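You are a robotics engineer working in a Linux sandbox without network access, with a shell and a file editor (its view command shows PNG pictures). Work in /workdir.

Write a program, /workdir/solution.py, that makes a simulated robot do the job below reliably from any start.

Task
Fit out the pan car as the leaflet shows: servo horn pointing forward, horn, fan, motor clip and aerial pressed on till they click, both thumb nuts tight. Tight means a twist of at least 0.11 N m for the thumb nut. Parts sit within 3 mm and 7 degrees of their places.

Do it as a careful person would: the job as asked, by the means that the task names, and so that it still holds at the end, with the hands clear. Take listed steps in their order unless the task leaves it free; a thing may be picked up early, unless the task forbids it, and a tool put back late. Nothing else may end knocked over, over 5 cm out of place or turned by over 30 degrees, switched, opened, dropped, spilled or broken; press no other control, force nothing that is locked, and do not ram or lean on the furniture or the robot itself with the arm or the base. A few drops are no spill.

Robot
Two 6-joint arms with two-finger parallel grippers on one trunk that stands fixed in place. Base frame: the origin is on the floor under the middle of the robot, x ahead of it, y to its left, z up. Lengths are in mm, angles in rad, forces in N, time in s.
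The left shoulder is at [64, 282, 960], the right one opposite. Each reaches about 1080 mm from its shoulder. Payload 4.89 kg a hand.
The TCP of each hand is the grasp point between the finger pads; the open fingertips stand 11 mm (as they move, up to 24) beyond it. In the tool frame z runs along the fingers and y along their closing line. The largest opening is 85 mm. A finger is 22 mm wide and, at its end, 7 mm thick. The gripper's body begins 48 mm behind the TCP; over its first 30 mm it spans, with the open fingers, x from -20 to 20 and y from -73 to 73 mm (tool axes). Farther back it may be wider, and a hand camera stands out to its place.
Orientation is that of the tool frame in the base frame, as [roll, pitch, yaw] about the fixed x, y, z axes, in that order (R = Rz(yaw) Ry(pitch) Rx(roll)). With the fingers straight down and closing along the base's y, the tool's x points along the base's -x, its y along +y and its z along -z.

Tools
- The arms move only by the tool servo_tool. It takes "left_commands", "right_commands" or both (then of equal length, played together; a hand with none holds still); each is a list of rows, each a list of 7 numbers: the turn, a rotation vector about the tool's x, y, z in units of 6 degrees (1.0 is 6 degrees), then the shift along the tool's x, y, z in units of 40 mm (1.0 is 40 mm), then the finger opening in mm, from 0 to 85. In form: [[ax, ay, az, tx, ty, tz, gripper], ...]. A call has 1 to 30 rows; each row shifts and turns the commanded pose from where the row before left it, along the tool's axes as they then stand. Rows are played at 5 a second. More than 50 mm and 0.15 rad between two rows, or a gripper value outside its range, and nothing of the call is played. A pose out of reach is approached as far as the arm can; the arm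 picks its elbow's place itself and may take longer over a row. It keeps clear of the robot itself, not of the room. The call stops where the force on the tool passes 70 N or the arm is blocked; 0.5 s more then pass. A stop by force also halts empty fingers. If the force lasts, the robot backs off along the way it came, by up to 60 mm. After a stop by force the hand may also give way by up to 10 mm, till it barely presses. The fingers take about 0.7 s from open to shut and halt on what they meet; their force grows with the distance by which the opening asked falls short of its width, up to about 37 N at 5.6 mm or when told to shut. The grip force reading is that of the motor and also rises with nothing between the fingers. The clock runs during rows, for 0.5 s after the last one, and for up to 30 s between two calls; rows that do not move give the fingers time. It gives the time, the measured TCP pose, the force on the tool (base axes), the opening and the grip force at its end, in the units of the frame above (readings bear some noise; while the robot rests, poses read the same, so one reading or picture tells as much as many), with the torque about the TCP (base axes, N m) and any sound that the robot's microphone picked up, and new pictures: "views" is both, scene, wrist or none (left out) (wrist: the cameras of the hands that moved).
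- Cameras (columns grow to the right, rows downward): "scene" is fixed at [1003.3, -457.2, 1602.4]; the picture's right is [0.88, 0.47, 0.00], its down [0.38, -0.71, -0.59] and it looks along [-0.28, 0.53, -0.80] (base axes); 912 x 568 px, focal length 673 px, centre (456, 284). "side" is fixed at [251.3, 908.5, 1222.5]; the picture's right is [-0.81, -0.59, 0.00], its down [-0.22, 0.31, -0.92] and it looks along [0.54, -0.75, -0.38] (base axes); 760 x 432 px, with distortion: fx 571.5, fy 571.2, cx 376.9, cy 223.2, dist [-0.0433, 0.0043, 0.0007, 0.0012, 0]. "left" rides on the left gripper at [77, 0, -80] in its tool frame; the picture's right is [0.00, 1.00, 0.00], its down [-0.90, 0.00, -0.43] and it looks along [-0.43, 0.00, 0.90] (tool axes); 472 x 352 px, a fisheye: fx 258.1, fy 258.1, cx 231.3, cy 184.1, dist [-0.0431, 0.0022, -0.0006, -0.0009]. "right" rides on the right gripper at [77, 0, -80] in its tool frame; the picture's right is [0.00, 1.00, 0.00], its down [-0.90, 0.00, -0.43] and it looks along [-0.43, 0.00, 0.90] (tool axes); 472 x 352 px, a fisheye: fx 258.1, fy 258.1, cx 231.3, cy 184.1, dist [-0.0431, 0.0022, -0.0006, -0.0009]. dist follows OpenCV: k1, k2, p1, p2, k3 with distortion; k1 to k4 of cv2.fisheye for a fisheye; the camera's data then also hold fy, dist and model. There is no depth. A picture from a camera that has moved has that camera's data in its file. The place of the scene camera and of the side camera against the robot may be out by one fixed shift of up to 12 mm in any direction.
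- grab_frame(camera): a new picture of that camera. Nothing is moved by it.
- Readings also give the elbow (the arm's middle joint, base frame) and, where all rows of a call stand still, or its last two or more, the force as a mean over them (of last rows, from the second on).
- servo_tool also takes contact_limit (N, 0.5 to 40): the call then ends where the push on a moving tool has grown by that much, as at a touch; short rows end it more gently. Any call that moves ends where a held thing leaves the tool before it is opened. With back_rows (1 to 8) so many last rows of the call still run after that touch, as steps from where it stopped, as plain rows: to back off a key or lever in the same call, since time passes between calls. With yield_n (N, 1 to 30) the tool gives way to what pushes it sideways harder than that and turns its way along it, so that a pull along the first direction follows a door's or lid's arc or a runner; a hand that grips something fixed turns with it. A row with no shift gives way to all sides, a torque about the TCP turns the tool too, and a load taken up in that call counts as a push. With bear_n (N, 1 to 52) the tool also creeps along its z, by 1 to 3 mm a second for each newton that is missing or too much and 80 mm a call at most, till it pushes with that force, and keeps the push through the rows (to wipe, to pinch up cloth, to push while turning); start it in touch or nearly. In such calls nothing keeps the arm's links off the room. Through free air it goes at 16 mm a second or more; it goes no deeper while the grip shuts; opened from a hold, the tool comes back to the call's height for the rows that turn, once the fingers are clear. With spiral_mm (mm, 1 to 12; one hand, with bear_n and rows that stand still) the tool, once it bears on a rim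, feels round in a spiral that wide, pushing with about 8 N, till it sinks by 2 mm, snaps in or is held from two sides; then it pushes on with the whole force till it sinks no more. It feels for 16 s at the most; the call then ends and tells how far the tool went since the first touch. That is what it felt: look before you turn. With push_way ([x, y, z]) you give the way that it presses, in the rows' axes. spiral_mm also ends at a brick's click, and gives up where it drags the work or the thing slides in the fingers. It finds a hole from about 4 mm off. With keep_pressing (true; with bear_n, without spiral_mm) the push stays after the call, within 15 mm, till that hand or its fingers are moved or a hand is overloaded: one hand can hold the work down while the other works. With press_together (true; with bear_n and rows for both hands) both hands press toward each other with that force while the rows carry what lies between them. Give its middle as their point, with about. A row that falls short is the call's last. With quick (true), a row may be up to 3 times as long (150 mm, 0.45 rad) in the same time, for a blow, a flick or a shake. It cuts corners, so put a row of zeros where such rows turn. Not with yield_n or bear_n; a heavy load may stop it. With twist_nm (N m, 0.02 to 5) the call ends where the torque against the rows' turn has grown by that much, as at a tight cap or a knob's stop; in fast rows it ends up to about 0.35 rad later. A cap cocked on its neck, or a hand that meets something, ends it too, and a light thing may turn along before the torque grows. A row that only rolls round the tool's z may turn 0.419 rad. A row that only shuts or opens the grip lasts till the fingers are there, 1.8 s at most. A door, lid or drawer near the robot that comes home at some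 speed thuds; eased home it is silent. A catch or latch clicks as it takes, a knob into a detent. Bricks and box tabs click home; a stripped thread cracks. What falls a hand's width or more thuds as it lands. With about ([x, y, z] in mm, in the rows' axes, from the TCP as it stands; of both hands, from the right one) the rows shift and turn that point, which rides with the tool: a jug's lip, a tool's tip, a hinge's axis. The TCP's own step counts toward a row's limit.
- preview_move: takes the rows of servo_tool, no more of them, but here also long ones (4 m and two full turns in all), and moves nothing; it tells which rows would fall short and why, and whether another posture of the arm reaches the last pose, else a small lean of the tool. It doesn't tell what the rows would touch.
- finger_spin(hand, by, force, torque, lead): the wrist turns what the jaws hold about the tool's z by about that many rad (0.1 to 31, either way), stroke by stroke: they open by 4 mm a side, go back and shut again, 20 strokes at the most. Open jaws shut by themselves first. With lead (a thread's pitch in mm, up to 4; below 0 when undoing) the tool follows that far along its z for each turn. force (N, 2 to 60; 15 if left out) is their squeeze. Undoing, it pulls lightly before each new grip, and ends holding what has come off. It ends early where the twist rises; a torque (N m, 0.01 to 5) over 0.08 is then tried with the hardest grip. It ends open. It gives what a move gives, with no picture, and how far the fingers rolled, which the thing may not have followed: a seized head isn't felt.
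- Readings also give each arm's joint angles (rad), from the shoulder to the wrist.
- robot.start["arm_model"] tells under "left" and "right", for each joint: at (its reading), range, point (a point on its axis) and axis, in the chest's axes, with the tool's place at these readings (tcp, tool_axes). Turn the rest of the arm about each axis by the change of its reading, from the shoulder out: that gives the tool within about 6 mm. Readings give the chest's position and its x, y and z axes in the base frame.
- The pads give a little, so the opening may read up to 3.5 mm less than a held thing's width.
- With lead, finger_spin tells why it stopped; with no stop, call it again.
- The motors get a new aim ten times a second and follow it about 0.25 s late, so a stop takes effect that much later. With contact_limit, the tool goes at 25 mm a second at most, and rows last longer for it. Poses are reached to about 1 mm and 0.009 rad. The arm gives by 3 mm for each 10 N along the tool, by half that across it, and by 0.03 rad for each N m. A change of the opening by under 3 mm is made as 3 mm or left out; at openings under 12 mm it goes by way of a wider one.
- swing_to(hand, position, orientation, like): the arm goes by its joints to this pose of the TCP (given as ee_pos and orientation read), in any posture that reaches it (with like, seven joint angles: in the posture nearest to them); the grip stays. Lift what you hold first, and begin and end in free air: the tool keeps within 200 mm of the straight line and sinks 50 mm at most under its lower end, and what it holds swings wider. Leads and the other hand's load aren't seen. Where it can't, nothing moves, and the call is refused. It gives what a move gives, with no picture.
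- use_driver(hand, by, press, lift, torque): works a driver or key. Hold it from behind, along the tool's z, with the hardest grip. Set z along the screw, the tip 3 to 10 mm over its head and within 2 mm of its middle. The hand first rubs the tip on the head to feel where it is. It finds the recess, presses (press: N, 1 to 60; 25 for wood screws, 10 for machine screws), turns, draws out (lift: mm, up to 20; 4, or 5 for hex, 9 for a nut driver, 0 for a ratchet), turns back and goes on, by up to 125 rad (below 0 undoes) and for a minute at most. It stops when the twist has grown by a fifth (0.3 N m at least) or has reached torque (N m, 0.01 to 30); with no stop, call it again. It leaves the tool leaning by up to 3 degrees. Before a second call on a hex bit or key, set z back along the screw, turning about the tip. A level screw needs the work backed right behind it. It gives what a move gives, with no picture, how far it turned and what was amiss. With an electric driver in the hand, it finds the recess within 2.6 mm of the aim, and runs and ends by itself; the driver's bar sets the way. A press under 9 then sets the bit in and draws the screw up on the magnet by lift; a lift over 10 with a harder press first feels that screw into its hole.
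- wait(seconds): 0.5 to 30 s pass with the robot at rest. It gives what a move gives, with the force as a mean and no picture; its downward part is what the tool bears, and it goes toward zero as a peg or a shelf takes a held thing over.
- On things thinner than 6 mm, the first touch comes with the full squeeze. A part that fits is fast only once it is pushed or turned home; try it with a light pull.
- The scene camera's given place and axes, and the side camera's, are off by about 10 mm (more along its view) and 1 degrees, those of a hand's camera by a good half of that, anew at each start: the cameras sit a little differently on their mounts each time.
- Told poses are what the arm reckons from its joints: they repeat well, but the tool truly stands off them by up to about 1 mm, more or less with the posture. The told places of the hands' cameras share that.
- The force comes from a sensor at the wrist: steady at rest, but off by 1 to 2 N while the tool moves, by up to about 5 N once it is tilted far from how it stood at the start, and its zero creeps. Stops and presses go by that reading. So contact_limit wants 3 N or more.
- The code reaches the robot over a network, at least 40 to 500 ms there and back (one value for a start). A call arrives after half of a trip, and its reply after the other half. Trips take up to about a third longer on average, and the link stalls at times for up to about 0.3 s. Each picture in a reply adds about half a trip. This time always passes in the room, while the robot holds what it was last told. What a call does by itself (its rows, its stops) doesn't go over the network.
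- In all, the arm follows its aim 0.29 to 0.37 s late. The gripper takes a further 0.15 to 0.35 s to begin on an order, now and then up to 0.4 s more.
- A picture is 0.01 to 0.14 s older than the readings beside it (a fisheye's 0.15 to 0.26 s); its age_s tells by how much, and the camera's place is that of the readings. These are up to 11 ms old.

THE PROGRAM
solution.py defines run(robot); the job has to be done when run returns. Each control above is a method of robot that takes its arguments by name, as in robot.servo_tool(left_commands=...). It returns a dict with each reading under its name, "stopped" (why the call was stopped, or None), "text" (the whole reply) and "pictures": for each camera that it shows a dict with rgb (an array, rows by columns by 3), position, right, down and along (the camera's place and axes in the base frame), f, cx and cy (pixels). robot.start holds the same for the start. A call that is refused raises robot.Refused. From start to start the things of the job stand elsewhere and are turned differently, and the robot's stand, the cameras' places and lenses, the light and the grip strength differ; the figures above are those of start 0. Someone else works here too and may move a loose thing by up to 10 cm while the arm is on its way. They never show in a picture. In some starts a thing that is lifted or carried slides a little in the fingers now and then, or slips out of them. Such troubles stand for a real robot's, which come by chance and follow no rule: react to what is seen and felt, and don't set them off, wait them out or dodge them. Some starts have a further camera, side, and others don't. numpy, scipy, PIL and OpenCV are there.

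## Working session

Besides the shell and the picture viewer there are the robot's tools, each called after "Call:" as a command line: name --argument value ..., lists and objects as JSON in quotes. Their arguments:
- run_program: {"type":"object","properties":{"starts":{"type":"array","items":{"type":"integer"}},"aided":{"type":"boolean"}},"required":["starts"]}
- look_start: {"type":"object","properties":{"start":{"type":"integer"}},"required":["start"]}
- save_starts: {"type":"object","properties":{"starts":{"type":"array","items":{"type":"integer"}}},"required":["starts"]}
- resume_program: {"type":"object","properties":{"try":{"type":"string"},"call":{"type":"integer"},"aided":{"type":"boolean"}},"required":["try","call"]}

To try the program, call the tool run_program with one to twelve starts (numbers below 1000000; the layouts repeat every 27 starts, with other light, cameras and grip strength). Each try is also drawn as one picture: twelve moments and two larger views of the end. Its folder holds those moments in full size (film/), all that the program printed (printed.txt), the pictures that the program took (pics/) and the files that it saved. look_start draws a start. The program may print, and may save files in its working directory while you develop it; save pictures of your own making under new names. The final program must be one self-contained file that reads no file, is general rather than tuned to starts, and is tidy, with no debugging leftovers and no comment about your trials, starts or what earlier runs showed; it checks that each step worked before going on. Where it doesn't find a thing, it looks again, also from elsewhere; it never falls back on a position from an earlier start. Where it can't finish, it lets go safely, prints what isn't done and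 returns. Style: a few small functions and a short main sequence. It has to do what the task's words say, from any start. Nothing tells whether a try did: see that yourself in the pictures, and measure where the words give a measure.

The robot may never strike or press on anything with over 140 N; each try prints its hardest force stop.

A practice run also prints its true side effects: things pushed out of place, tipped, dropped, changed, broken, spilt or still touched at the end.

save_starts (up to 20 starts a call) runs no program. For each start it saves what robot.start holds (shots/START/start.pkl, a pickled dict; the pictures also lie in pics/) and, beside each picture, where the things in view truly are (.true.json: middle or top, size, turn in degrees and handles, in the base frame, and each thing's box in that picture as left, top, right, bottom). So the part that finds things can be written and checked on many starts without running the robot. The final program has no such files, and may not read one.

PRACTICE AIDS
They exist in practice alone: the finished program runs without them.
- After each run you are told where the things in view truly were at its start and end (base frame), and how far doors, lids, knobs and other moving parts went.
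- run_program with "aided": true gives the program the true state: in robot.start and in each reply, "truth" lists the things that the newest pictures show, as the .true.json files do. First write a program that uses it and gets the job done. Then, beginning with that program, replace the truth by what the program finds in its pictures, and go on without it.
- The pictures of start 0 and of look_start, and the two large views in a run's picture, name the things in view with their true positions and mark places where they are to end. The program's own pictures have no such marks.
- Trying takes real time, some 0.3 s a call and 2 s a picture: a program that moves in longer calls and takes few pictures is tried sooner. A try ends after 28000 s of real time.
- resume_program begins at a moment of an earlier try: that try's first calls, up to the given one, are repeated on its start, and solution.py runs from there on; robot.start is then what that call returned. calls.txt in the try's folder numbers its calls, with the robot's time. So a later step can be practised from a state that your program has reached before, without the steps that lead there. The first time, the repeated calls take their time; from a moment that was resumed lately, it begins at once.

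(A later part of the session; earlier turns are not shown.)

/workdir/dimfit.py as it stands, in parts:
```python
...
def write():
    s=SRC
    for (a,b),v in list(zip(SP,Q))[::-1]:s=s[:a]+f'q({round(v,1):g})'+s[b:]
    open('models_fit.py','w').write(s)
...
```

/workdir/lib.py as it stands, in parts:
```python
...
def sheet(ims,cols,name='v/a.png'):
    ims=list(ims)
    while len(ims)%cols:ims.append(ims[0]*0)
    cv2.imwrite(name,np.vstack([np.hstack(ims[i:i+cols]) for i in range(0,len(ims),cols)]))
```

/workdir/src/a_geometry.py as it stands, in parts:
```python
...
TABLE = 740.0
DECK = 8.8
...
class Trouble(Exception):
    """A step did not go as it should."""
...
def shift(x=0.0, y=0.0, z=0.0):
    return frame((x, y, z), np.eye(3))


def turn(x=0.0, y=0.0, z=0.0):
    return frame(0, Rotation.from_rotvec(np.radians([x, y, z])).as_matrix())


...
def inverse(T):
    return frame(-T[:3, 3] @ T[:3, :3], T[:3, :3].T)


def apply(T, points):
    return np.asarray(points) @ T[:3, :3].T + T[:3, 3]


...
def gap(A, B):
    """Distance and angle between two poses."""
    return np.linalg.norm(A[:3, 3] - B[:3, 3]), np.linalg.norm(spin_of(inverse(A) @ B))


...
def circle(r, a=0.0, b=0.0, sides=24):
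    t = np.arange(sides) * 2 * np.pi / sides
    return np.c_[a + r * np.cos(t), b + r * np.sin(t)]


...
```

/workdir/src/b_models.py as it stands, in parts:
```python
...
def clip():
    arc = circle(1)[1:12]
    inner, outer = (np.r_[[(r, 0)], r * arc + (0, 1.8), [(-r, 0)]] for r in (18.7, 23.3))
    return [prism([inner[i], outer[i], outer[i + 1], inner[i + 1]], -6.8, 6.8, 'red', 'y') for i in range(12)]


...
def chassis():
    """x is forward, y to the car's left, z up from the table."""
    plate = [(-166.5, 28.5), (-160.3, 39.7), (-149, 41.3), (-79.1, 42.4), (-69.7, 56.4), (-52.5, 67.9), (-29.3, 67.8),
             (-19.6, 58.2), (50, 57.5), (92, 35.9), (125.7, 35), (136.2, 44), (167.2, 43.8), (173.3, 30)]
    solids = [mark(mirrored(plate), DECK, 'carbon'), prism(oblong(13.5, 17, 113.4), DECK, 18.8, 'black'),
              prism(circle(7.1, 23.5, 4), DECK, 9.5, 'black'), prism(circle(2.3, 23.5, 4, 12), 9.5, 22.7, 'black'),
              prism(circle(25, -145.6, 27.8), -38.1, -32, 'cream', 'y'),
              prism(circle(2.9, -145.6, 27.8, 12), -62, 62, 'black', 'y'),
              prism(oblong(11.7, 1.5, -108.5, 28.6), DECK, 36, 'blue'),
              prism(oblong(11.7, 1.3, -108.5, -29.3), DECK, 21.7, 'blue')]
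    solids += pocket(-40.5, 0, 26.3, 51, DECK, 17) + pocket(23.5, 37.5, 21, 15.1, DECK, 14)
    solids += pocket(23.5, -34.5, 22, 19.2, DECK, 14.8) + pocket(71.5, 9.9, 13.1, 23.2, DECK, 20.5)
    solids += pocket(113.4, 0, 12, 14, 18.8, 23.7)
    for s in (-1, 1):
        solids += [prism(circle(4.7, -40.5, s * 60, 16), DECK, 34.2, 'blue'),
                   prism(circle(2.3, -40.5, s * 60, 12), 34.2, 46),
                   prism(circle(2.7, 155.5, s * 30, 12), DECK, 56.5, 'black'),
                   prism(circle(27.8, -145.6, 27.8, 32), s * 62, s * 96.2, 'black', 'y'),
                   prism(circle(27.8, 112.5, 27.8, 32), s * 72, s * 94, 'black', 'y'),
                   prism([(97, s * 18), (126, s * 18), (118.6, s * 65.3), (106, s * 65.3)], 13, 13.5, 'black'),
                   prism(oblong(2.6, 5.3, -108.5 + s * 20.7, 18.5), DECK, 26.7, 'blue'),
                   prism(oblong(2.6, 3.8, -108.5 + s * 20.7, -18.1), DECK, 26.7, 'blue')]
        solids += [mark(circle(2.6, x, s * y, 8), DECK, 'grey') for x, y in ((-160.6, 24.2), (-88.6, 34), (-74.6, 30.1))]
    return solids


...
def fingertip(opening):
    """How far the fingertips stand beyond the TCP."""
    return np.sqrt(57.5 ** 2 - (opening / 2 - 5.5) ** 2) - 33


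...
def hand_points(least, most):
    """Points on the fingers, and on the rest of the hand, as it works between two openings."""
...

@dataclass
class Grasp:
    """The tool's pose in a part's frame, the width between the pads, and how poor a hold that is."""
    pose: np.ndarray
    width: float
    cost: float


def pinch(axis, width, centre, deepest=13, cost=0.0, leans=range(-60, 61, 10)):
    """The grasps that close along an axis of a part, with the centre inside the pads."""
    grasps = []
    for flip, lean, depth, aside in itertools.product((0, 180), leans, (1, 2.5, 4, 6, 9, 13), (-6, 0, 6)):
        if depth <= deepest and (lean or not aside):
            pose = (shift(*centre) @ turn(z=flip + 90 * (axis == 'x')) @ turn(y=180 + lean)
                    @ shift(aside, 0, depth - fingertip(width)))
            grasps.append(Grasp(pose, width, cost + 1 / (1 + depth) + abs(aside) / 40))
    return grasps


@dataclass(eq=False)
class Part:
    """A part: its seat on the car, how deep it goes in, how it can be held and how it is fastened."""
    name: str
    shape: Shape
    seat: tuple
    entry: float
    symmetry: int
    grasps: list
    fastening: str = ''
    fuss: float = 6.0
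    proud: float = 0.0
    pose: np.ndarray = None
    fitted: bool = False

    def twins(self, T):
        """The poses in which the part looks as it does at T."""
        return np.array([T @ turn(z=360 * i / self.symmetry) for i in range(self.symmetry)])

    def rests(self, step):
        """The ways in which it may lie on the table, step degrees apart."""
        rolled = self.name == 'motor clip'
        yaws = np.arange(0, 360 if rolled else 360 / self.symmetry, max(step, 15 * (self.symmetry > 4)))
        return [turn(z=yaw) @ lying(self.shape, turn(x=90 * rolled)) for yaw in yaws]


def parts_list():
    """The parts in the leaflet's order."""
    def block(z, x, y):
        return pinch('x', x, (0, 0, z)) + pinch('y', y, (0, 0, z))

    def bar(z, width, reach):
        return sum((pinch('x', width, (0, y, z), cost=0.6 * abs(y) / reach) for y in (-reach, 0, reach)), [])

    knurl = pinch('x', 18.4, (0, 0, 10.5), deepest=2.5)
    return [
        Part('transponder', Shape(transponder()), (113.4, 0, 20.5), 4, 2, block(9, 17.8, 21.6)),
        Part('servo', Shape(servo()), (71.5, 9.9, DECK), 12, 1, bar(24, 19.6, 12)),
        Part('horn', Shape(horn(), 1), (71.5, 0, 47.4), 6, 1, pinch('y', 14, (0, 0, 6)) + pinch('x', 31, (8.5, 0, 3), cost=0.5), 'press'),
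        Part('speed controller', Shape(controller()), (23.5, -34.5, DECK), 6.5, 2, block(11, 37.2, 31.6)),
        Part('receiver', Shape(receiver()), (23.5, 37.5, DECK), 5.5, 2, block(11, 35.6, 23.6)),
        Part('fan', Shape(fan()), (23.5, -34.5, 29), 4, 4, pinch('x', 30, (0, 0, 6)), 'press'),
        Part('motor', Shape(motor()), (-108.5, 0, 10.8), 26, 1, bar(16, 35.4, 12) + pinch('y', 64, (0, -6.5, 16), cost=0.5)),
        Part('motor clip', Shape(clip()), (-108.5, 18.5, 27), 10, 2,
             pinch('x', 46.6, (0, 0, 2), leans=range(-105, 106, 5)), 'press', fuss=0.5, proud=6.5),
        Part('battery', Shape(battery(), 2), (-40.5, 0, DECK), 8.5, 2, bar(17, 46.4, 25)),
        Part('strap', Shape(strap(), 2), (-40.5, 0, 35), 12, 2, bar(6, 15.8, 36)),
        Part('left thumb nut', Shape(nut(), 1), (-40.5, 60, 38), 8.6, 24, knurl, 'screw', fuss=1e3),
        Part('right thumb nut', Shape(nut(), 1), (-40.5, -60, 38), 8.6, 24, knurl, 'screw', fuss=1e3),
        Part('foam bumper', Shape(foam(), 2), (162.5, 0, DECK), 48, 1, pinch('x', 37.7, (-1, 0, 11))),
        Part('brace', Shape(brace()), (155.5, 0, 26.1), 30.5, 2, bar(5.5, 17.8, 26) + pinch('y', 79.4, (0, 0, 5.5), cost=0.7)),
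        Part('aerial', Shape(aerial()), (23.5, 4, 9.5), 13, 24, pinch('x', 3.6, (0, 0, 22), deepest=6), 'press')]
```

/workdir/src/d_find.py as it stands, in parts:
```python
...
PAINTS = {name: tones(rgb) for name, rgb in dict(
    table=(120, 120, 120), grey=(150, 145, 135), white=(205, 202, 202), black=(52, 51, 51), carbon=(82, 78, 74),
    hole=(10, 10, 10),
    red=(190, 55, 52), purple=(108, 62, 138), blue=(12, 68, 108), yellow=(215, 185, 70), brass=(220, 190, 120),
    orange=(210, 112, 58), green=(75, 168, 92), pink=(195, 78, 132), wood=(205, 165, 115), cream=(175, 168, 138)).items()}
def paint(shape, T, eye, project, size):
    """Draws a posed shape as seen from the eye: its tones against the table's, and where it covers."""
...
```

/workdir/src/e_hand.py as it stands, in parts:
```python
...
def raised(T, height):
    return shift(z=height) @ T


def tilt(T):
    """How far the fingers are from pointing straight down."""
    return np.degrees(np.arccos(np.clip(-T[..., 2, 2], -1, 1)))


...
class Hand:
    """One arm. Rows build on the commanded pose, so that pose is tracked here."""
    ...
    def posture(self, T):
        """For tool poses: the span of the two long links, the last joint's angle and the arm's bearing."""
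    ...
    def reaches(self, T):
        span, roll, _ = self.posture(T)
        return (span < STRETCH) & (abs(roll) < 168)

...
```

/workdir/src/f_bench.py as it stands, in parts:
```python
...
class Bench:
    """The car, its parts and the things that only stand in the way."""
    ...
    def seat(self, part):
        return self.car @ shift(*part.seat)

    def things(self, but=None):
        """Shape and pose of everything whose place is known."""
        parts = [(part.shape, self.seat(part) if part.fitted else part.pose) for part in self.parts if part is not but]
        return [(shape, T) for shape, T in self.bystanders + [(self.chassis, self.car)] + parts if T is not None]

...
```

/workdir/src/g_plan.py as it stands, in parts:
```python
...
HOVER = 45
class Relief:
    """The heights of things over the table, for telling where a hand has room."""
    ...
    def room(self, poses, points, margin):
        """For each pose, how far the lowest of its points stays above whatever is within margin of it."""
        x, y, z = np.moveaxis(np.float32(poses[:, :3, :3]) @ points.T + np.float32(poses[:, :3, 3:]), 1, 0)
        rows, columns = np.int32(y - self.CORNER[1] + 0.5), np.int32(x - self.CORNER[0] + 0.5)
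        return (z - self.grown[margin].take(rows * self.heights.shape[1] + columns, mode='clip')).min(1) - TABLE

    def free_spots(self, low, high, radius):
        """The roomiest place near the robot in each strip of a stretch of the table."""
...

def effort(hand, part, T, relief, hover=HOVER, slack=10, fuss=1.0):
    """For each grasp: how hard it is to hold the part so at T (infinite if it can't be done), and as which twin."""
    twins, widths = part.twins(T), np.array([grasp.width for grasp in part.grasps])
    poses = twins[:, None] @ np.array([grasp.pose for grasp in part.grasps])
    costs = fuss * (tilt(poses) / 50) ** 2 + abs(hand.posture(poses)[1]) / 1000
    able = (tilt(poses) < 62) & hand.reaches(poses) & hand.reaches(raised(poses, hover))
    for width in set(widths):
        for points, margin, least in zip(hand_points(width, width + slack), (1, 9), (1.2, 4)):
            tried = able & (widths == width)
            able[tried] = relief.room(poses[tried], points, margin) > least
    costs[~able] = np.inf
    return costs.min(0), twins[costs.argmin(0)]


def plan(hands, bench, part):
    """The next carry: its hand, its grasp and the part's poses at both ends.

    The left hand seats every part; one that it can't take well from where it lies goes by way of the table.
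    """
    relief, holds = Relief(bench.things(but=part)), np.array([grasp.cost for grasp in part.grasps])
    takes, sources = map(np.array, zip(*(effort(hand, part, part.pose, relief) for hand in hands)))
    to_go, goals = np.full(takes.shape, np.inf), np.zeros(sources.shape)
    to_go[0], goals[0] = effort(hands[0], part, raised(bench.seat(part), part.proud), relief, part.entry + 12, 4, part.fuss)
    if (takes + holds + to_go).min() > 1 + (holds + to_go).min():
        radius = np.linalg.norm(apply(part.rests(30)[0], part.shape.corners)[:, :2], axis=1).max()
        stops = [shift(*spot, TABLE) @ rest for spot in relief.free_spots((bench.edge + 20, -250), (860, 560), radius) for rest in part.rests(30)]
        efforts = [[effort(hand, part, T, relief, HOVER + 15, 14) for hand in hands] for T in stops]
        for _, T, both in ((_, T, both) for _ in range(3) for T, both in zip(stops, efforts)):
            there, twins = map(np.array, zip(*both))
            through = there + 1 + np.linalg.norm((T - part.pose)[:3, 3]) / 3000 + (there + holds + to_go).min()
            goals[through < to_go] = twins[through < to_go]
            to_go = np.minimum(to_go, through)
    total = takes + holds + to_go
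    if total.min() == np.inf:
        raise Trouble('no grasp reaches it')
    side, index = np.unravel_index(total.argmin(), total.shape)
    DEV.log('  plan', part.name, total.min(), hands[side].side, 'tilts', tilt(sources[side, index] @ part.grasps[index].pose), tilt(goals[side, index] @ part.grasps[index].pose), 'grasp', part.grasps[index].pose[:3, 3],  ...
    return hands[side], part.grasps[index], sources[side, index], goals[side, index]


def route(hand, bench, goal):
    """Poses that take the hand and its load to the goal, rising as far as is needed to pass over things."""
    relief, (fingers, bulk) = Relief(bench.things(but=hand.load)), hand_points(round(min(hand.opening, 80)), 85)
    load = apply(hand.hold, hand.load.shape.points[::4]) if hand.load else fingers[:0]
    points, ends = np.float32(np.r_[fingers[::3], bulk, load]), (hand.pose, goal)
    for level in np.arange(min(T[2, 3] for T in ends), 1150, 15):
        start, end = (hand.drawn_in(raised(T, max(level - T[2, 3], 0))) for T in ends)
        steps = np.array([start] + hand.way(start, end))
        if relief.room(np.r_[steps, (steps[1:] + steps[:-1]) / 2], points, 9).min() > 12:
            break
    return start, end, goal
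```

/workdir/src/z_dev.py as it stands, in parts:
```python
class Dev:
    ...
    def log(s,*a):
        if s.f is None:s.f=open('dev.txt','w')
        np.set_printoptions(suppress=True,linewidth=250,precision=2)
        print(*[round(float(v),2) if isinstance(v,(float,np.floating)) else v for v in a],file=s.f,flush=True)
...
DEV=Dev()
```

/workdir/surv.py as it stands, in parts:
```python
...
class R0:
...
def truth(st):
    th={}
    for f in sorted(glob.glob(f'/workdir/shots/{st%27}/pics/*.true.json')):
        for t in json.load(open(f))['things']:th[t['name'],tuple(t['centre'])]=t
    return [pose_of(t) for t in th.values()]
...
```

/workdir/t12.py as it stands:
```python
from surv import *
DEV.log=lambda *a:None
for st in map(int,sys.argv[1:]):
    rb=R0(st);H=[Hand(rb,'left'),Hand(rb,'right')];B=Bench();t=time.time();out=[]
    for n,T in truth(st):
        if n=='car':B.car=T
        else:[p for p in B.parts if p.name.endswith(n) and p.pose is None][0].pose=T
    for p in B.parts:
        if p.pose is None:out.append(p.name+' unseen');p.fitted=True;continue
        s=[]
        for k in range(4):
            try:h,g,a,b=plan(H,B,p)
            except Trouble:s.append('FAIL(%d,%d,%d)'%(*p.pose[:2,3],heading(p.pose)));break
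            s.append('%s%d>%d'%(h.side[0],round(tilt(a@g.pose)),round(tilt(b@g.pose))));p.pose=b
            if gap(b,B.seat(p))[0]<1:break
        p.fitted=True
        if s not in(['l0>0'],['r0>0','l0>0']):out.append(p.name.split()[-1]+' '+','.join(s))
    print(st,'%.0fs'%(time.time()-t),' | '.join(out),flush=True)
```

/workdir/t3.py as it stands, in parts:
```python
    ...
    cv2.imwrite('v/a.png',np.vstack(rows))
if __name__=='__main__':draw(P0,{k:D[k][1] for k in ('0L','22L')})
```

```bash
cd /workdir; python3 - <<'EOF'
import re
def sub(f,a,b,n=1):
    s=open(f).read();assert s.count(a)>=1,(f,a);open(f,'w').write(s.replace(a,b) if n==0 else s.replace(a,b,n))
f='src/b_models.py'
sub(f,'''    """The tool's pose in a part's frame, the width between the pads, and how poor a hold that is."""
    pose: np.ndarray
    width: float
    cost: float
''','''    """The tool's pose in a part's frame, the width between the pads, and how poor a hold that is.

    A canted grasp tips the part as the fingers shut: it reaches farther, but only serves to fetch it.
    """
    pose: np.ndarray
    width: float
    cost: float
    canted: bool
''')
sub(f,'''    grasps = []
    for flip, lean, depth, aside in itertools.product((0, 180), leans, (1, 2.5, 4, 6, 9, 13), (-6, 0, 6)):
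        if depth <= deepest and (lean or not aside):
            pose = (shift(*centre) @ turn(z=flip + 90 * (axis == 'x')) @ turn(y=180 + lean)
                    @ shift(aside, 0, depth - fingertip(width)))
            grasps.append(Grasp(pose, width, cost + 1 / (1 + depth) + abs(aside) / 40))
    return grasps
''','''    grasps, depths = [], [depth for depth in (1, 2.5, 4, 6, 9, 13) if depth <= deepest]
    square = itertools.product(leans, depths, (-6, 0, 6), [0])
    canted = itertools.product((-20, 0, 20), depths[:3], [0], (-18, -12, -6, 6, 12, 18))
    for (lean, depth, aside, cant), flip in itertools.product([*square, *canted], (0, 180)):
        if lean or not aside:
            pose = (shift(*centre) @ turn(z=flip + 90 * (axis == 'x')) @ turn(y=180 + lean)
                    @ shift(aside, 0, depth) @ turn(x=cant) @ shift(z=-fingertip(width)))
            grasps.append(Grasp(pose, width, cost + 1 / (1 + depth) + abs(aside) / 40 + abs(cant) / 5, cant != 0))
    return grasps
''')
sub(f,"    proud: float = 0.0\n","    proud: float = 0.0\n    squeeze: float = 85.0\n")
sub(f,"(162.5, 0, DECK), 48, 1, pinch('x', 37.7, (-1, 0, 11))),","(162.5, 0, DECK), 50, 1, pinch('x', 37.7, (-1, 0, 11)), squeeze=3.5),")
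sub(f,"(155.5, 0, 26.1), 30.5,","(155.5, 0, 26.6), 32,")
sub(f,"(23.5, 4, 9.5), 13, 24,","(23.5, 4, 12), 11, 24,")
sub(f,"DECK, 56.5, 'black')","DECK, 58, 'black')")
f='src/g_plan.py'
sub(f,"part.entry + 12, 4, part.fuss)\n","part.entry + 12, 4, part.fuss)\n    to_go[0, [grasp.canted for grasp in part.grasps]] = np.inf\n")
EOF
export OMP_NUM_THREADS=1; (python3 t12.py 0 1 2 3 4 5 6 7 8 9 10 11 12 13 > v/p1.txt 2>&1 &); timeout 560 python3 t12.py 14 15 16 17 18 19 20 21 22 23 24 25 26 > v/p2.txt 2>&1; sleep 15; cat v/p1.txt v/p2.txt
```

```text
0 15s transponder l10>10 | horn FAIL(983,197,73) | fan l10>10 | clip l0>0,l60>30,l0>0,l0>0 | battery l10>10 | nut r10>10,l0>0
1 11s horn l10>10 | motor r30>30,l0>0 | clip l60>30,l0>0,l0>0,l0>0 | nut r10>10,l0>0 | nut r0>0,l10>10
2 7s horn l10>10 | clip l60>30,l0>0,l0>0,l0>0 | battery r20>20,l0>0 | nut r20>20,l0>0
3 13s clip r25>25,l60>30,l0>0,l0>0 | nut l30>30,l0>0
4 5s motor l10>10 | clip l60>30,l0>0,l0>0,l0>0 | battery l10>10 | strap FAIL(984,-188,6)
5 11s servo l20>20 | motor r10>10,l0>0 | clip r0>0,l60>30,l0>0,l0>0 | battery l10>10 | nut r10>10,l0>0
6 8s receiver l10>10 | clip r0>0,l60>30,l0>0,l0>0 | strap l10>10 | nut r30>30,l0>0 | bumper l10>10
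7 10s servo l20>20 | clip l60>30,l0>0,l0>0,l0>0 | battery r10>10,l0>0 | strap l10>10 | nut r30>30,l0>0
8 11s horn l10>10 | clip l0>0,l60>30,l0>0,l0>0 | battery l20>20 | nut r10>10,l10>10
9 13s clip r0>0,l60>30,l0>0,l0>0 | battery r10>10,l0>0 | brace FAIL(1005,105,-4)
10 4s transponder l10>10 | clip FAIL(657,397,101) | battery l10>10 | strap l40>40,l0>0
11 13s clip r0>0,l60>30,l0>0,l0>0 | battery r10>10,l0>0 | strap FAIL(995,225,-4)
12 8s transponder l10>10 | controller l10>10 | fan l10>10 | clip l0>0,l60>30,l0>0,l0>0
13 10s motor r40>40,l0>0 | clip r0>0,l60>30,l0>0,l0>0 | battery l40>40,l0>0 | strap l10>10
14 10s horn l20>20 | controller l10>10 | clip r0>0,l60>30,l0>0,l0>0 | battery r40>40,l0>0
15 11s horn l20>20 | clip l0>0,l60>30,l0>0,l0>0 | strap r30>30,l0>0 | nut l10>10
16 12s servo l0>0,l0>0 | motor r30>30,l0>0 | clip r0>0,l60>30,l0>0,l0>0 | battery l10>10 | strap l10>10 | nut l10>10
17 8s fan l20>20 | clip r0>0,l60>30,l0>0,l0>0 | battery l10>10 | strap l10>10
18 10s horn l40>40,l0>0 | controller l10>10 | fan l10>10 | motor l20>20 | clip r0>0,l60>30,l0>0,l0>0 | battery r20>20,l0>0 | nut l20>20
19 9s motor l10>10 | clip l60>30,l0>0,l0>0,l0>0 | battery r20>20,l0>0 | strap r10>10,l0>0 | nut l10>10 | brace l10>10
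20 13s fan l10>10 | clip l0>0,l60>30,l0>0,l0>0 | battery r23>23,l0>0 | nut r20>20,l0>0
21 14s fan l10>10 | clip r0>0,l60>30,l0>0,l0>0 | battery r10>10,l0>0 | strap r30>30,l0>0 | brace l30>30,l0>0
22 10s clip l0>0,l60>30,l0>0,l0>0
23 12s receiver FAIL(1037,265,-66) | clip r0>0,l60>30,l0>0,l0>0 | battery r20>20,l0>0 | strap FAIL(1089,-191,18) | nut r10>10,l0>0 | nut r0>0,l10>10
24 11s horn l10>10 | controller l10>10 | clip r0>0,l60>30,l0>0,l0>0 | battery l10>10 | strap l10>10 | nut l10>10,l0>0 | bumper l50>50,l0>0
25 11s clip r0>0,l60>30,l0>0,l0>0 | battery l21>21,l0>0 | nut l20>20,l0>0
26 5s clip l0>0,l55>35,l0>0,l0>0 | battery l10>10
```

```bash
cd /workdir; cat > t16.py <<'EOF'
from surv import *
def load(st):
    rb=R0(st);H=[Hand(rb,'left'),Hand(rb,'right')];B=Bench()
    for n,T in truth(st):
        if n=='car':B.car=T
        else:[p for p in B.parts if p.name.endswith(n) and p.pose is None][0].pose=T
    return H,B
def draw(H,B,st):
    im=np.full((650,1150,3),60,np.uint8)
    pr=lambda p:np.stack([750-p[...,1],1200-p[...,0]],-1)
    for sh,T in B.things():
        i,c=paint(sh,T,T[:3,3]+(0,0,1e4),pr,im.shape[:2]);col=np.exp(np.linalg.solve(np.array([[0.25,0.25,0.25],[0.9,-0.9,0],[0.45,0.45,-0.9]]),(i[c>0]+PAINTS['table']).T).T)-25
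        im[c>0]=np.clip(col[:,::-1]+50,0,255)
    for h in H:cv2.circle(im,tuple(map(int,pr(h.base))),924,(0,255,0),1)
    cv2.line(im,(0,590),(1150,590),(255,255,255));cv2.putText(im,str(st),(10,50),0,1.5,(0,255,255),3)
    return cv2.resize(im,None,fx=0.55,fy=0.55,interpolation=cv2.INTER_AREA)
if __name__=='__main__':
    sheet([draw(*load(int(s)),s) for s in sys.argv[1:]],3)
EOF
export OMP_NUM_THREADS=1; python3 t16.py 0 9 10 4 11 23 1 8 18
```

```text
(no output)
```

View /workdir/v/a.png

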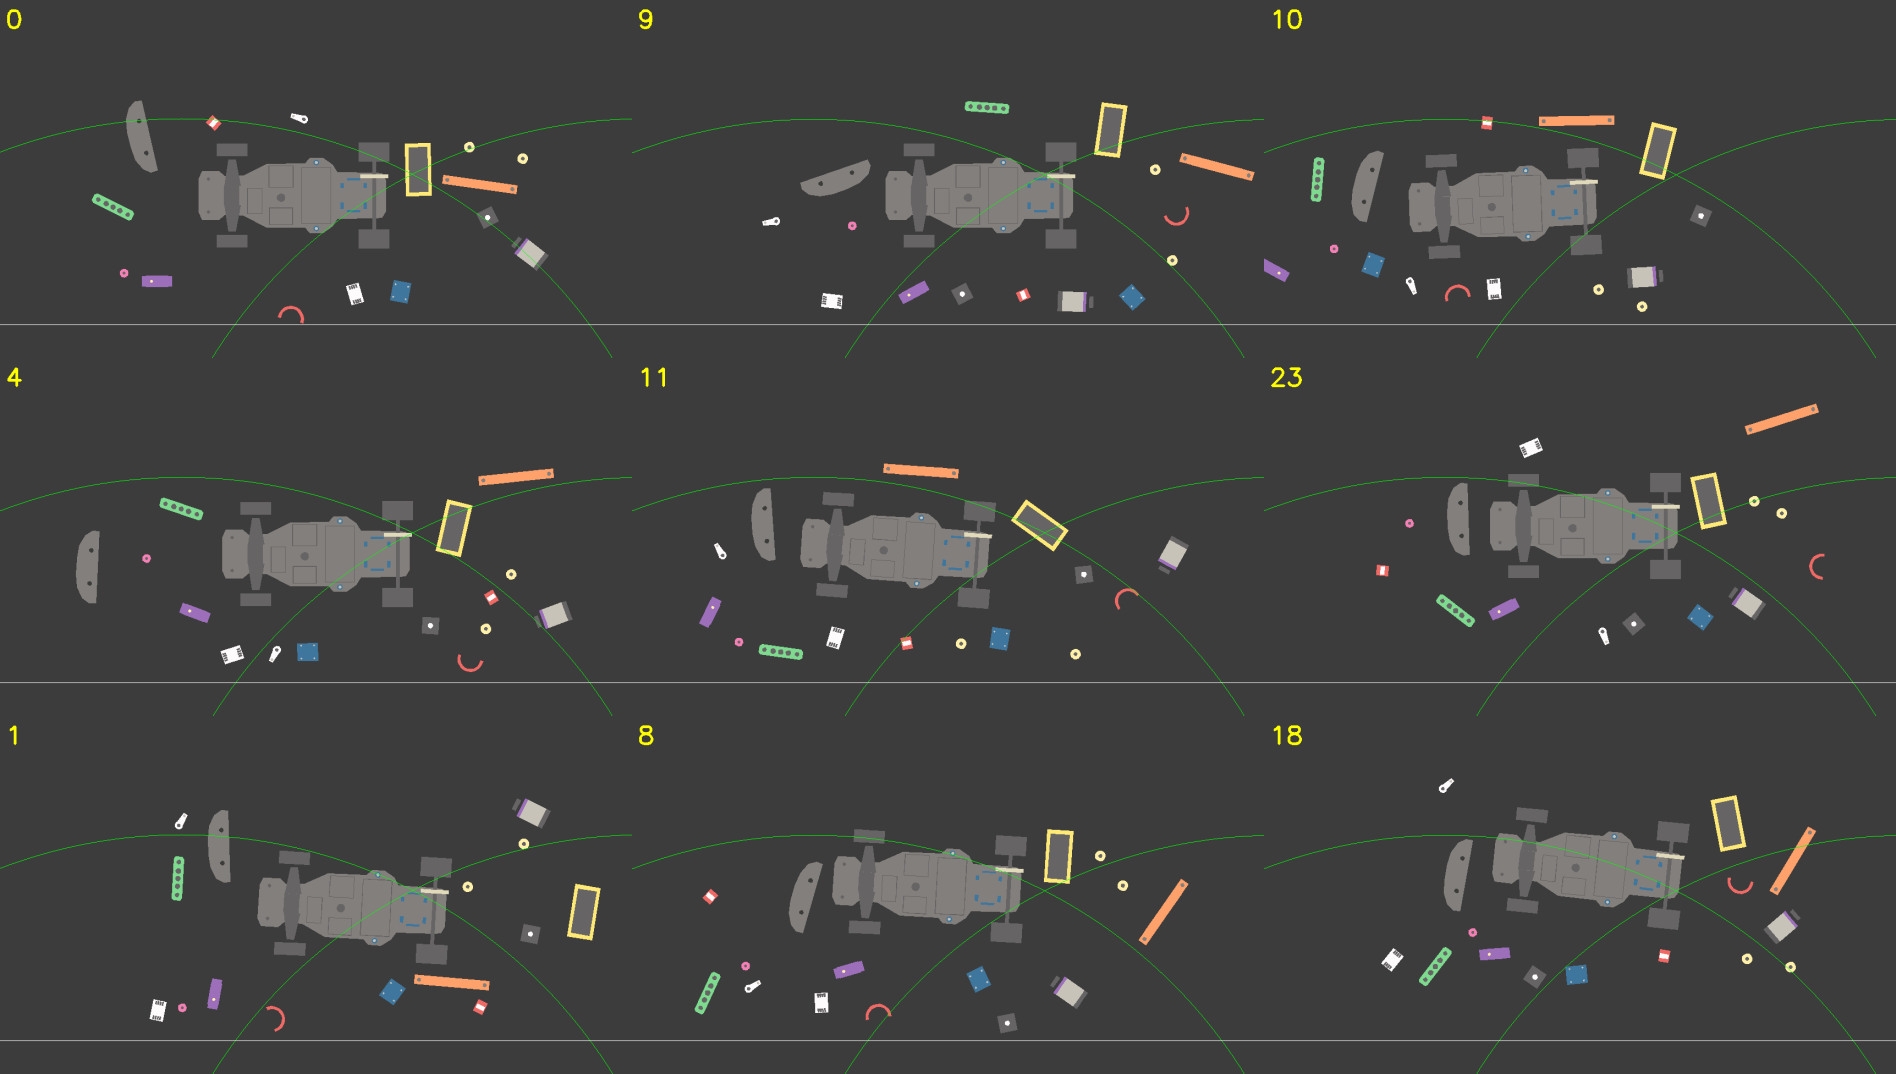

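```bash
cd /workdir; python3 - <<'EOF'
import re
def sub(f,a,b,n=1):
    s=open(f).read();assert s.count(a)>=1,(f,a);open(f,'w').write(s.replace(a,b) if n==0 else s.replace(a,b,n))
f='src/b_models.py'
s=open(f).read()
a=s.index('@dataclass\nclass Grasp');b=s.index('@dataclass(eq=False)')
s=s[:a]+'''@dataclass
class Grasp:
    """The tool's pose and the pinched point in a part's frame, the width between the pads, and how poor a hold that is."""
    pose: np.ndarray
    centre: tuple
    width: float
    cost: float


def pinch(axis, width, centre, deepest=13, cost=0.0, leans=range(-60, 61, 10)):
    """The grasps that close along an axis of a part, with the centre inside the pads."""
    grasps = []
    for flip, lean, depth, aside in itertools.product((0, 180), leans, (1, 2.5, 4, 6, 9, 13), (-6, 0, 6)):
        if depth <= deepest and (lean or not aside):
            pose = (shift(*centre) @ turn(z=flip + 90 * (axis == 'x')) @ turn(y=180 + lean)
                    @ shift(aside, 0, depth - fingertip(width)))
            grasps.append(Grasp(pose, centre, width, cost + 1 / (1 + depth) + abs(aside) / 40))
    return grasps


def gape(width, skew):
    """The opening that takes in a bar lying at an angle to the pads."""
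    return round((width + 22 * np.sin(np.radians(abs(skew)))) / np.cos(np.radians(skew)))


'''+s[b:]
open(f,'w').write(s)
sub(f," + pinch('x', 31, (8.5, 0, 3), cost=0.5)","")
sub(f," + pinch('y', 64, (0, -6.5, 16), cost=0.5)","")
sub(f," + pinch('y', 79.4, (0, 0, 5.5), cost=0.7)","")
f='src/g_plan.py'
s=open(f).read()
a=s.index('def effort');b=s.index('def route')
s=s[:a]+'''def effort(hand, part, T, relief, hover=HOVER, slack=10, fuss=1.0, skews=(0,)):
    """For each grasp: how hard it is to hold the part so at T (infinite if it can't be done), and the part's pose then.

    With a skew the fingers come down at an angle to the part and turn it on the table as they shut.
    """
    costs, stands = [], []
    for twin, skew in itertools.product(part.twins(T), skews):
        centres, widths = apply(twin, [grasp.centre for grasp in part.grasps]), np.array([grasp.width for grasp in part.grasps])
        stand = np.repeat([turn(z=skew) @ twin], len(centres), axis=0)
        stand[:, :3, 3] += centres - apply(turn(z=skew), centres)
        poses = stand @ np.array([grasp.pose for grasp in part.grasps])
        able = (tilt(poses) < 62) & hand.reaches(poses) & hand.reaches(raised(poses, hover))
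        for width in set(widths[able]):
            for points, margin, least in zip(hand_points(width, gape(width, skew) + slack), (1, 9), (1.2, 4)):
                tried = able & (widths == width)
                able[tried] = (relief.room(poses[tried], points, margin) > least) & (gape(width, skew) + slack < 88)
        if skew:
            able[able] = relief.room(stand[able], np.float32(part.shape.points), 1) > -1
        cost = fuss * (tilt(poses) / 50) ** 2 + abs(hand.posture(poses)[1]) / 1000 + 3 * bool(skew) + abs(skew) / 10
        costs.append(np.where(able, cost, np.inf))
        stands.append(stand)
    return np.min(costs, 0), np.array(stands)[np.argmin(costs, 0), np.arange(len(part.grasps))]


def plan(hands, bench, part):
    """The next carry: its hand, its grasp and the part's poses at both ends.

    The left hand seats every part; one that it can't take well from where it lies goes by way of the table.
    """
    relief, holds = Relief(bench.things(but=part)), np.array([grasp.cost for grasp in part.grasps])
    skews = range(-40, 41, 10) if part.symmetry < 24 else [0]
    takes, sources = map(np.array, zip(*(effort(hand, part, part.pose, relief, skews=skews) for hand in hands)))
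    to_go, goals = np.full(takes.shape, np.inf), np.zeros(sources.shape)
    to_go[0], goals[0] = effort(hands[0], part, raised(bench.seat(part), part.proud), relief, part.entry + 12, 4, part.fuss)
    if (takes + holds + to_go).min() > 1 + (holds + to_go).min():
        radius = np.linalg.norm(apply(part.rests(30)[0], part.shape.corners)[:, :2], axis=1).max()
        stops = [shift(*spot, TABLE) @ rest for spot in relief.free_spots((bench.edge + 20, -250), (860, 560), radius) for rest in part.rests(30)]
        efforts = [[effort(hand, part, T, relief, HOVER + 15, 14) for hand in hands] for T in stops]
        for _, T, both in ((_, T, both) for _ in range(3) for T, both in zip(stops, efforts)):
            there, twins = map(np.array, zip(*both))
            through = there + 1 + np.linalg.norm((T - part.pose)[:3, 3]) / 3000 + (there + holds + to_go).min()
            goals[through < to_go] = twins[through < to_go]
            to_go = np.minimum(to_go, through)
    total = takes + holds + to_go
    if total.min() == np.inf:
        raise Trouble('no grasp reaches it')
    side, index = np.unravel_index(total.argmin(), total.shape)
    DEV.log('  plan', part.name, total.min(), hands[side].side, 'tilts', tilt(sources[side, index] @ part.grasps[index].pose), tilt(goals[side, index] @ part.grasps[index].pose), 'grasp', part.grasps[index].pose[:3, 3], 'to', goals[side, index][:3, 3])  #D
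    return hands[side], part.grasps[index], sources[side, index], goals[side, index]


'''+s[b:]
open(f,'w').write(s)
sub('t12.py',"s.append('%s%d>%d'%(h.side[0],round(tilt(a@g.pose)),round(tilt(b@g.pose))));p.pose=b","sk=min(gap(a,w)[1] for w in p.twins(p.pose));s.append('%s%d>%d'%(h.side[0],round(tilt(a@g.pose)),round(tilt(b@g.pose)))+(' SK%d'%round(sk) if sk>1 else ''));p.pose=b")
sub('t12.py',"[0]<1:break","[0]<10:break")
sub('t12.py',"if s not in(['l0>0'],['r0>0','l0>0'])","if s not in(['l0>0'],['r0>0','l0>0'],['l10>10'],['r10>10','l0>0'],['l20>20'],['r20>20','l0>0'],['l60>30'],['r0>0','l60>30'],['l0>0','l60>30'])")
EOF
export OMP_NUM_THREADS=1; (python3 t12.py 0 1 2 3 4 5 6 7 8 9 10 11 12 13 > v/p1.txt 2>&1 &); timeout 560 python3 t12.py 14 15 16 17 18 19 20 21 22 23 24 25 26 > v/p2.txt 2>&1; sleep 10; cat v/p1.txt v/p2.txt
```

```text
0 15s horn l20>20 SK20
1 11s motor r30>30,l0>0 | clip FAIL(648,257,19) | nut r0>0,l10>10
2 8s 
3 12s clip FAIL(861,-52,27) | nut l30>30,l0>0
4 7s strap r30>30 SK10,l0>0
5 11s clip FAIL(705,87,91)
6 8s clip FAIL(669,-115,57) | nut r30>30,l0>0
7 10s nut r30>30,l0>0
8 9s clip FAIL(651,302,99) | nut r10>10,l10>10
9 14s brace l30>30 SK30,l0>0
10 6s clip FAIL(657,397,101) | strap l40>40,l0>0
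11 12s clip FAIL(756,-152,126) | strap l20>20 SK20
12 8s clip FAIL(638,63,74)
13 10s motor FAIL(1055,-82,33) | clip FAIL(902,-91,-82) | battery l40>40,l0>0
14 11s battery r40>40,l0>0
15 9s clip FAIL(680,63,12) | strap r30>30,l0>0
16 10s servo l0>0,l0>0 | motor r30>30,l0>0 | clip FAIL(693,74,-119)
17 10s horn l50>50,l0>0
18 11s horn l40>40,l0>0 | clip FAIL(902,-116,-100)
19 10s clip FAIL(740,106,-59) | brace l30>30,l0>0
20 12s battery r40>40 SK10,l0>0
21 13s strap r30>30,l0>0 | brace l40>40 SK20,l0>0
22 9s clip FAIL(700,-89,75)
23 13s receiver l20>20 SK10 | strap FAIL(1089,-191,18) | nut r0>0,l10>10
24 10s nut l10>10,l0>0 | bumper l50>50,l0>0
25 13s battery r50>50,l0>0 | nut l20>20,l0>0
26 8s clip l0>0,l55>35
```

```bash
cd /workdir; cat > t17.py <<'EOF'
from t16 import *
DEV.log=lambda *a:None
for st in map(int,sys.argv[1:]):
    H,B=load(st)
    for p in B.parts[:7]:p.fitted=True
    p=B.parts[7];rel=Relief(B.things(but=p));T=raised(B.seat(p),p.proud);h=H[0]
    print('start',st)
    for tw in p.twins(T)[:1]:
        for g in p.grasps:
            P=tw@g.pose
            loc=inverse(B.car)@P
            if 25<tilt(P)<42 and abs(h.posture(P)[1])<168:
                f,b=hand_points(g.width,51)
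                r1,r2=rel.room(P[None],f,1)[0],rel.room(P[None],b,9)[0]
                # at table
                R=shift(0,0,TABLE)@p.rests(30)[0];Q=[t@g.pose for t in p.twins(R)];Q=min(Q,key=tilt)
                r3=(apply(Q,hand_points(g.width,57)[0])[:,2].min()-TABLE,apply(Q,hand_points(g.width,57)[1])[:,2].min()-TABLE)
                if r3[0]>1.2 and r3[1]>4 and tilt(Q)<62:print(round(tilt(P)),loc[:3,2].round(2),loc[:3,3].round(1),'reach',h.reaches(P),'%.1f %.1f'%(r1,r2),'table %.1f %.1f'%r3,'cost %.2f'%g.cost)
EOF
export OMP_NUM_THREADS=1; python3 t17.py 10 22 18
```

```text
start 10
40 [-0.   -0.64 -0.77] [-108.5   36.4   47.5] reach True -0.1 -2.7 table 2.3 20.1 cost 0.65
40 [-0.   -0.64 -0.77] [-108.5   35.4   46.3] reach True -3.6 -3.9 table 1.4 19.1 cost 0.44
35 [-0.   -0.57 -0.82] [-108.5   35.3   49. ] reach True 0.2 0.8 table 2.1 15.6 cost 0.65
35 [-0.   -0.57 -0.82] [-108.5   34.4   47.8] reach True -1.0 -0.4 table 1.3 14.7 cost 0.44
30 [-0.   -0.5  -0.87] [-108.5   34.    50.4] reach True 0.6 4.1 table 2.0 4.7 cost 0.65
start 22
40 [-0.   -0.64 -0.77] [-108.5   36.4   47.5] reach True -7.2 -2.7 table 2.3 20.1 cost 0.65
40 [-0.   -0.64 -0.77] [-108.5   35.4   46.3] reach True -8.3 -3.9 table 1.4 19.1 cost 0.44
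35 [-0.   -0.57 -0.82] [-108.5   35.3   49. ] reach True -4.0 0.8 table 2.1 15.6 cost 0.65
35 [-0.   -0.57 -0.82] [-108.5   34.4   47.8] reach True -5.2 -0.4 table 1.3 14.7 cost 0.44
30 [-0.   -0.5  -0.87] [-108.5   34.    50.4] reach True -3.0 4.1 table 2.0 4.7 cost 0.65
start 18
40 [-0.   -0.64 -0.77] [-108.5   36.4   47.5] reach True -4.6 -2.7 table 2.3 20.1 cost 0.65
40 [-0.   -0.64 -0.77] [-108.5   35.4   46.3] reach True -3.6 -3.9 table 1.4 19.1 cost 0.44
35 [-0.   -0.57 -0.82] [-108.5   35.3   49. ] reach True -3.3 0.8 table 2.1 15.6 cost 0.65
35 [-0.   -0.57 -0.82] [-108.5   34.4   47.8] reach True -3.1 -0.4 table 1.3 14.7 cost 0.44
30 [-0.   -0.5  -0.87] [-108.5   34.    50.4] reach True -2.0 4.1 table 2.0 4.7 cost 0.65
```

```bash
cd /workdir; python3 - <<'EOF'
def sub(f,a,b,n=1):
    s=open(f).read();assert s.count(a)>=1,(f,a);open(f,'w').write(s.replace(a,b) if n==0 else s.replace(a,b,n))
sub('src/b_models.py',"return round((width + 22 * np.sin(np.radians(abs(skew)))) / np.cos(np.radians(skew)))","return (width + 22 * np.sin(np.radians(abs(skew)))) / np.cos(np.radians(skew))")
sub('src/g_plan.py',"part.entry + 12, 4, part.fuss","part.entry + 12, 1, part.fuss")
sub('src/g_plan.py',"range(-40, 41, 10)","range(-60, 61, 10)")
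EOF
export OMP_NUM_THREADS=1; (python3 t12.py 0 1 2 3 4 5 6 7 8 9 10 11 12 13 > v/p1.txt 2>&1 &); timeout 560 python3 t12.py 14 15 16 17 18 19 20 21 22 23 24 25 26 > v/p2.txt 2>&1; sleep 10; cat v/p1.txt v/p2.txt
```

```text
0 14s horn l20>20 SK20
1 14s motor r30>30,l0>0 | nut r0>0,l10>10
2 9s 
3 14s clip r25>25,l60>30 | nut l30>30,l0>0
4 8s strap r30>30 SK10,l0>0
5 14s 
6 12s nut r30>30,l0>0
7 12s nut r30>30,l0>0
8 9s nut r10>10,l10>10
9 11s brace l30>30 SK30,l0>0
10 8s strap l40>40,l0>0
11 13s strap l20>20 SK20
12 11s 
13 10s motor FAIL(1055,-82,33) | battery l40>40,l0>0
14 10s battery r40>40,l0>0
15 13s strap r30>30,l0>0
16 13s servo l0>0,l0>0 | motor r30>30,l0>0
17 9s horn l50>50,l0>0
18 13s horn l40>40,l0>0
19 11s brace l30>30,l0>0
20 16s battery r40>40 SK10,l0>0
21 15s strap r30>30,l0>0 | brace l40>40 SK20,l0>0
22 9s 
23 10s receiver l20>20 SK10 | strap r50>50 SK60,l0>0 | nut r0>0,l10>10
24 11s nut l10>10,l0>0 | bumper l50>50,l0>0
25 12s battery r50>50,l0>0 | nut l20>20,l0>0
26 9s clip l0>0,l55>35
```

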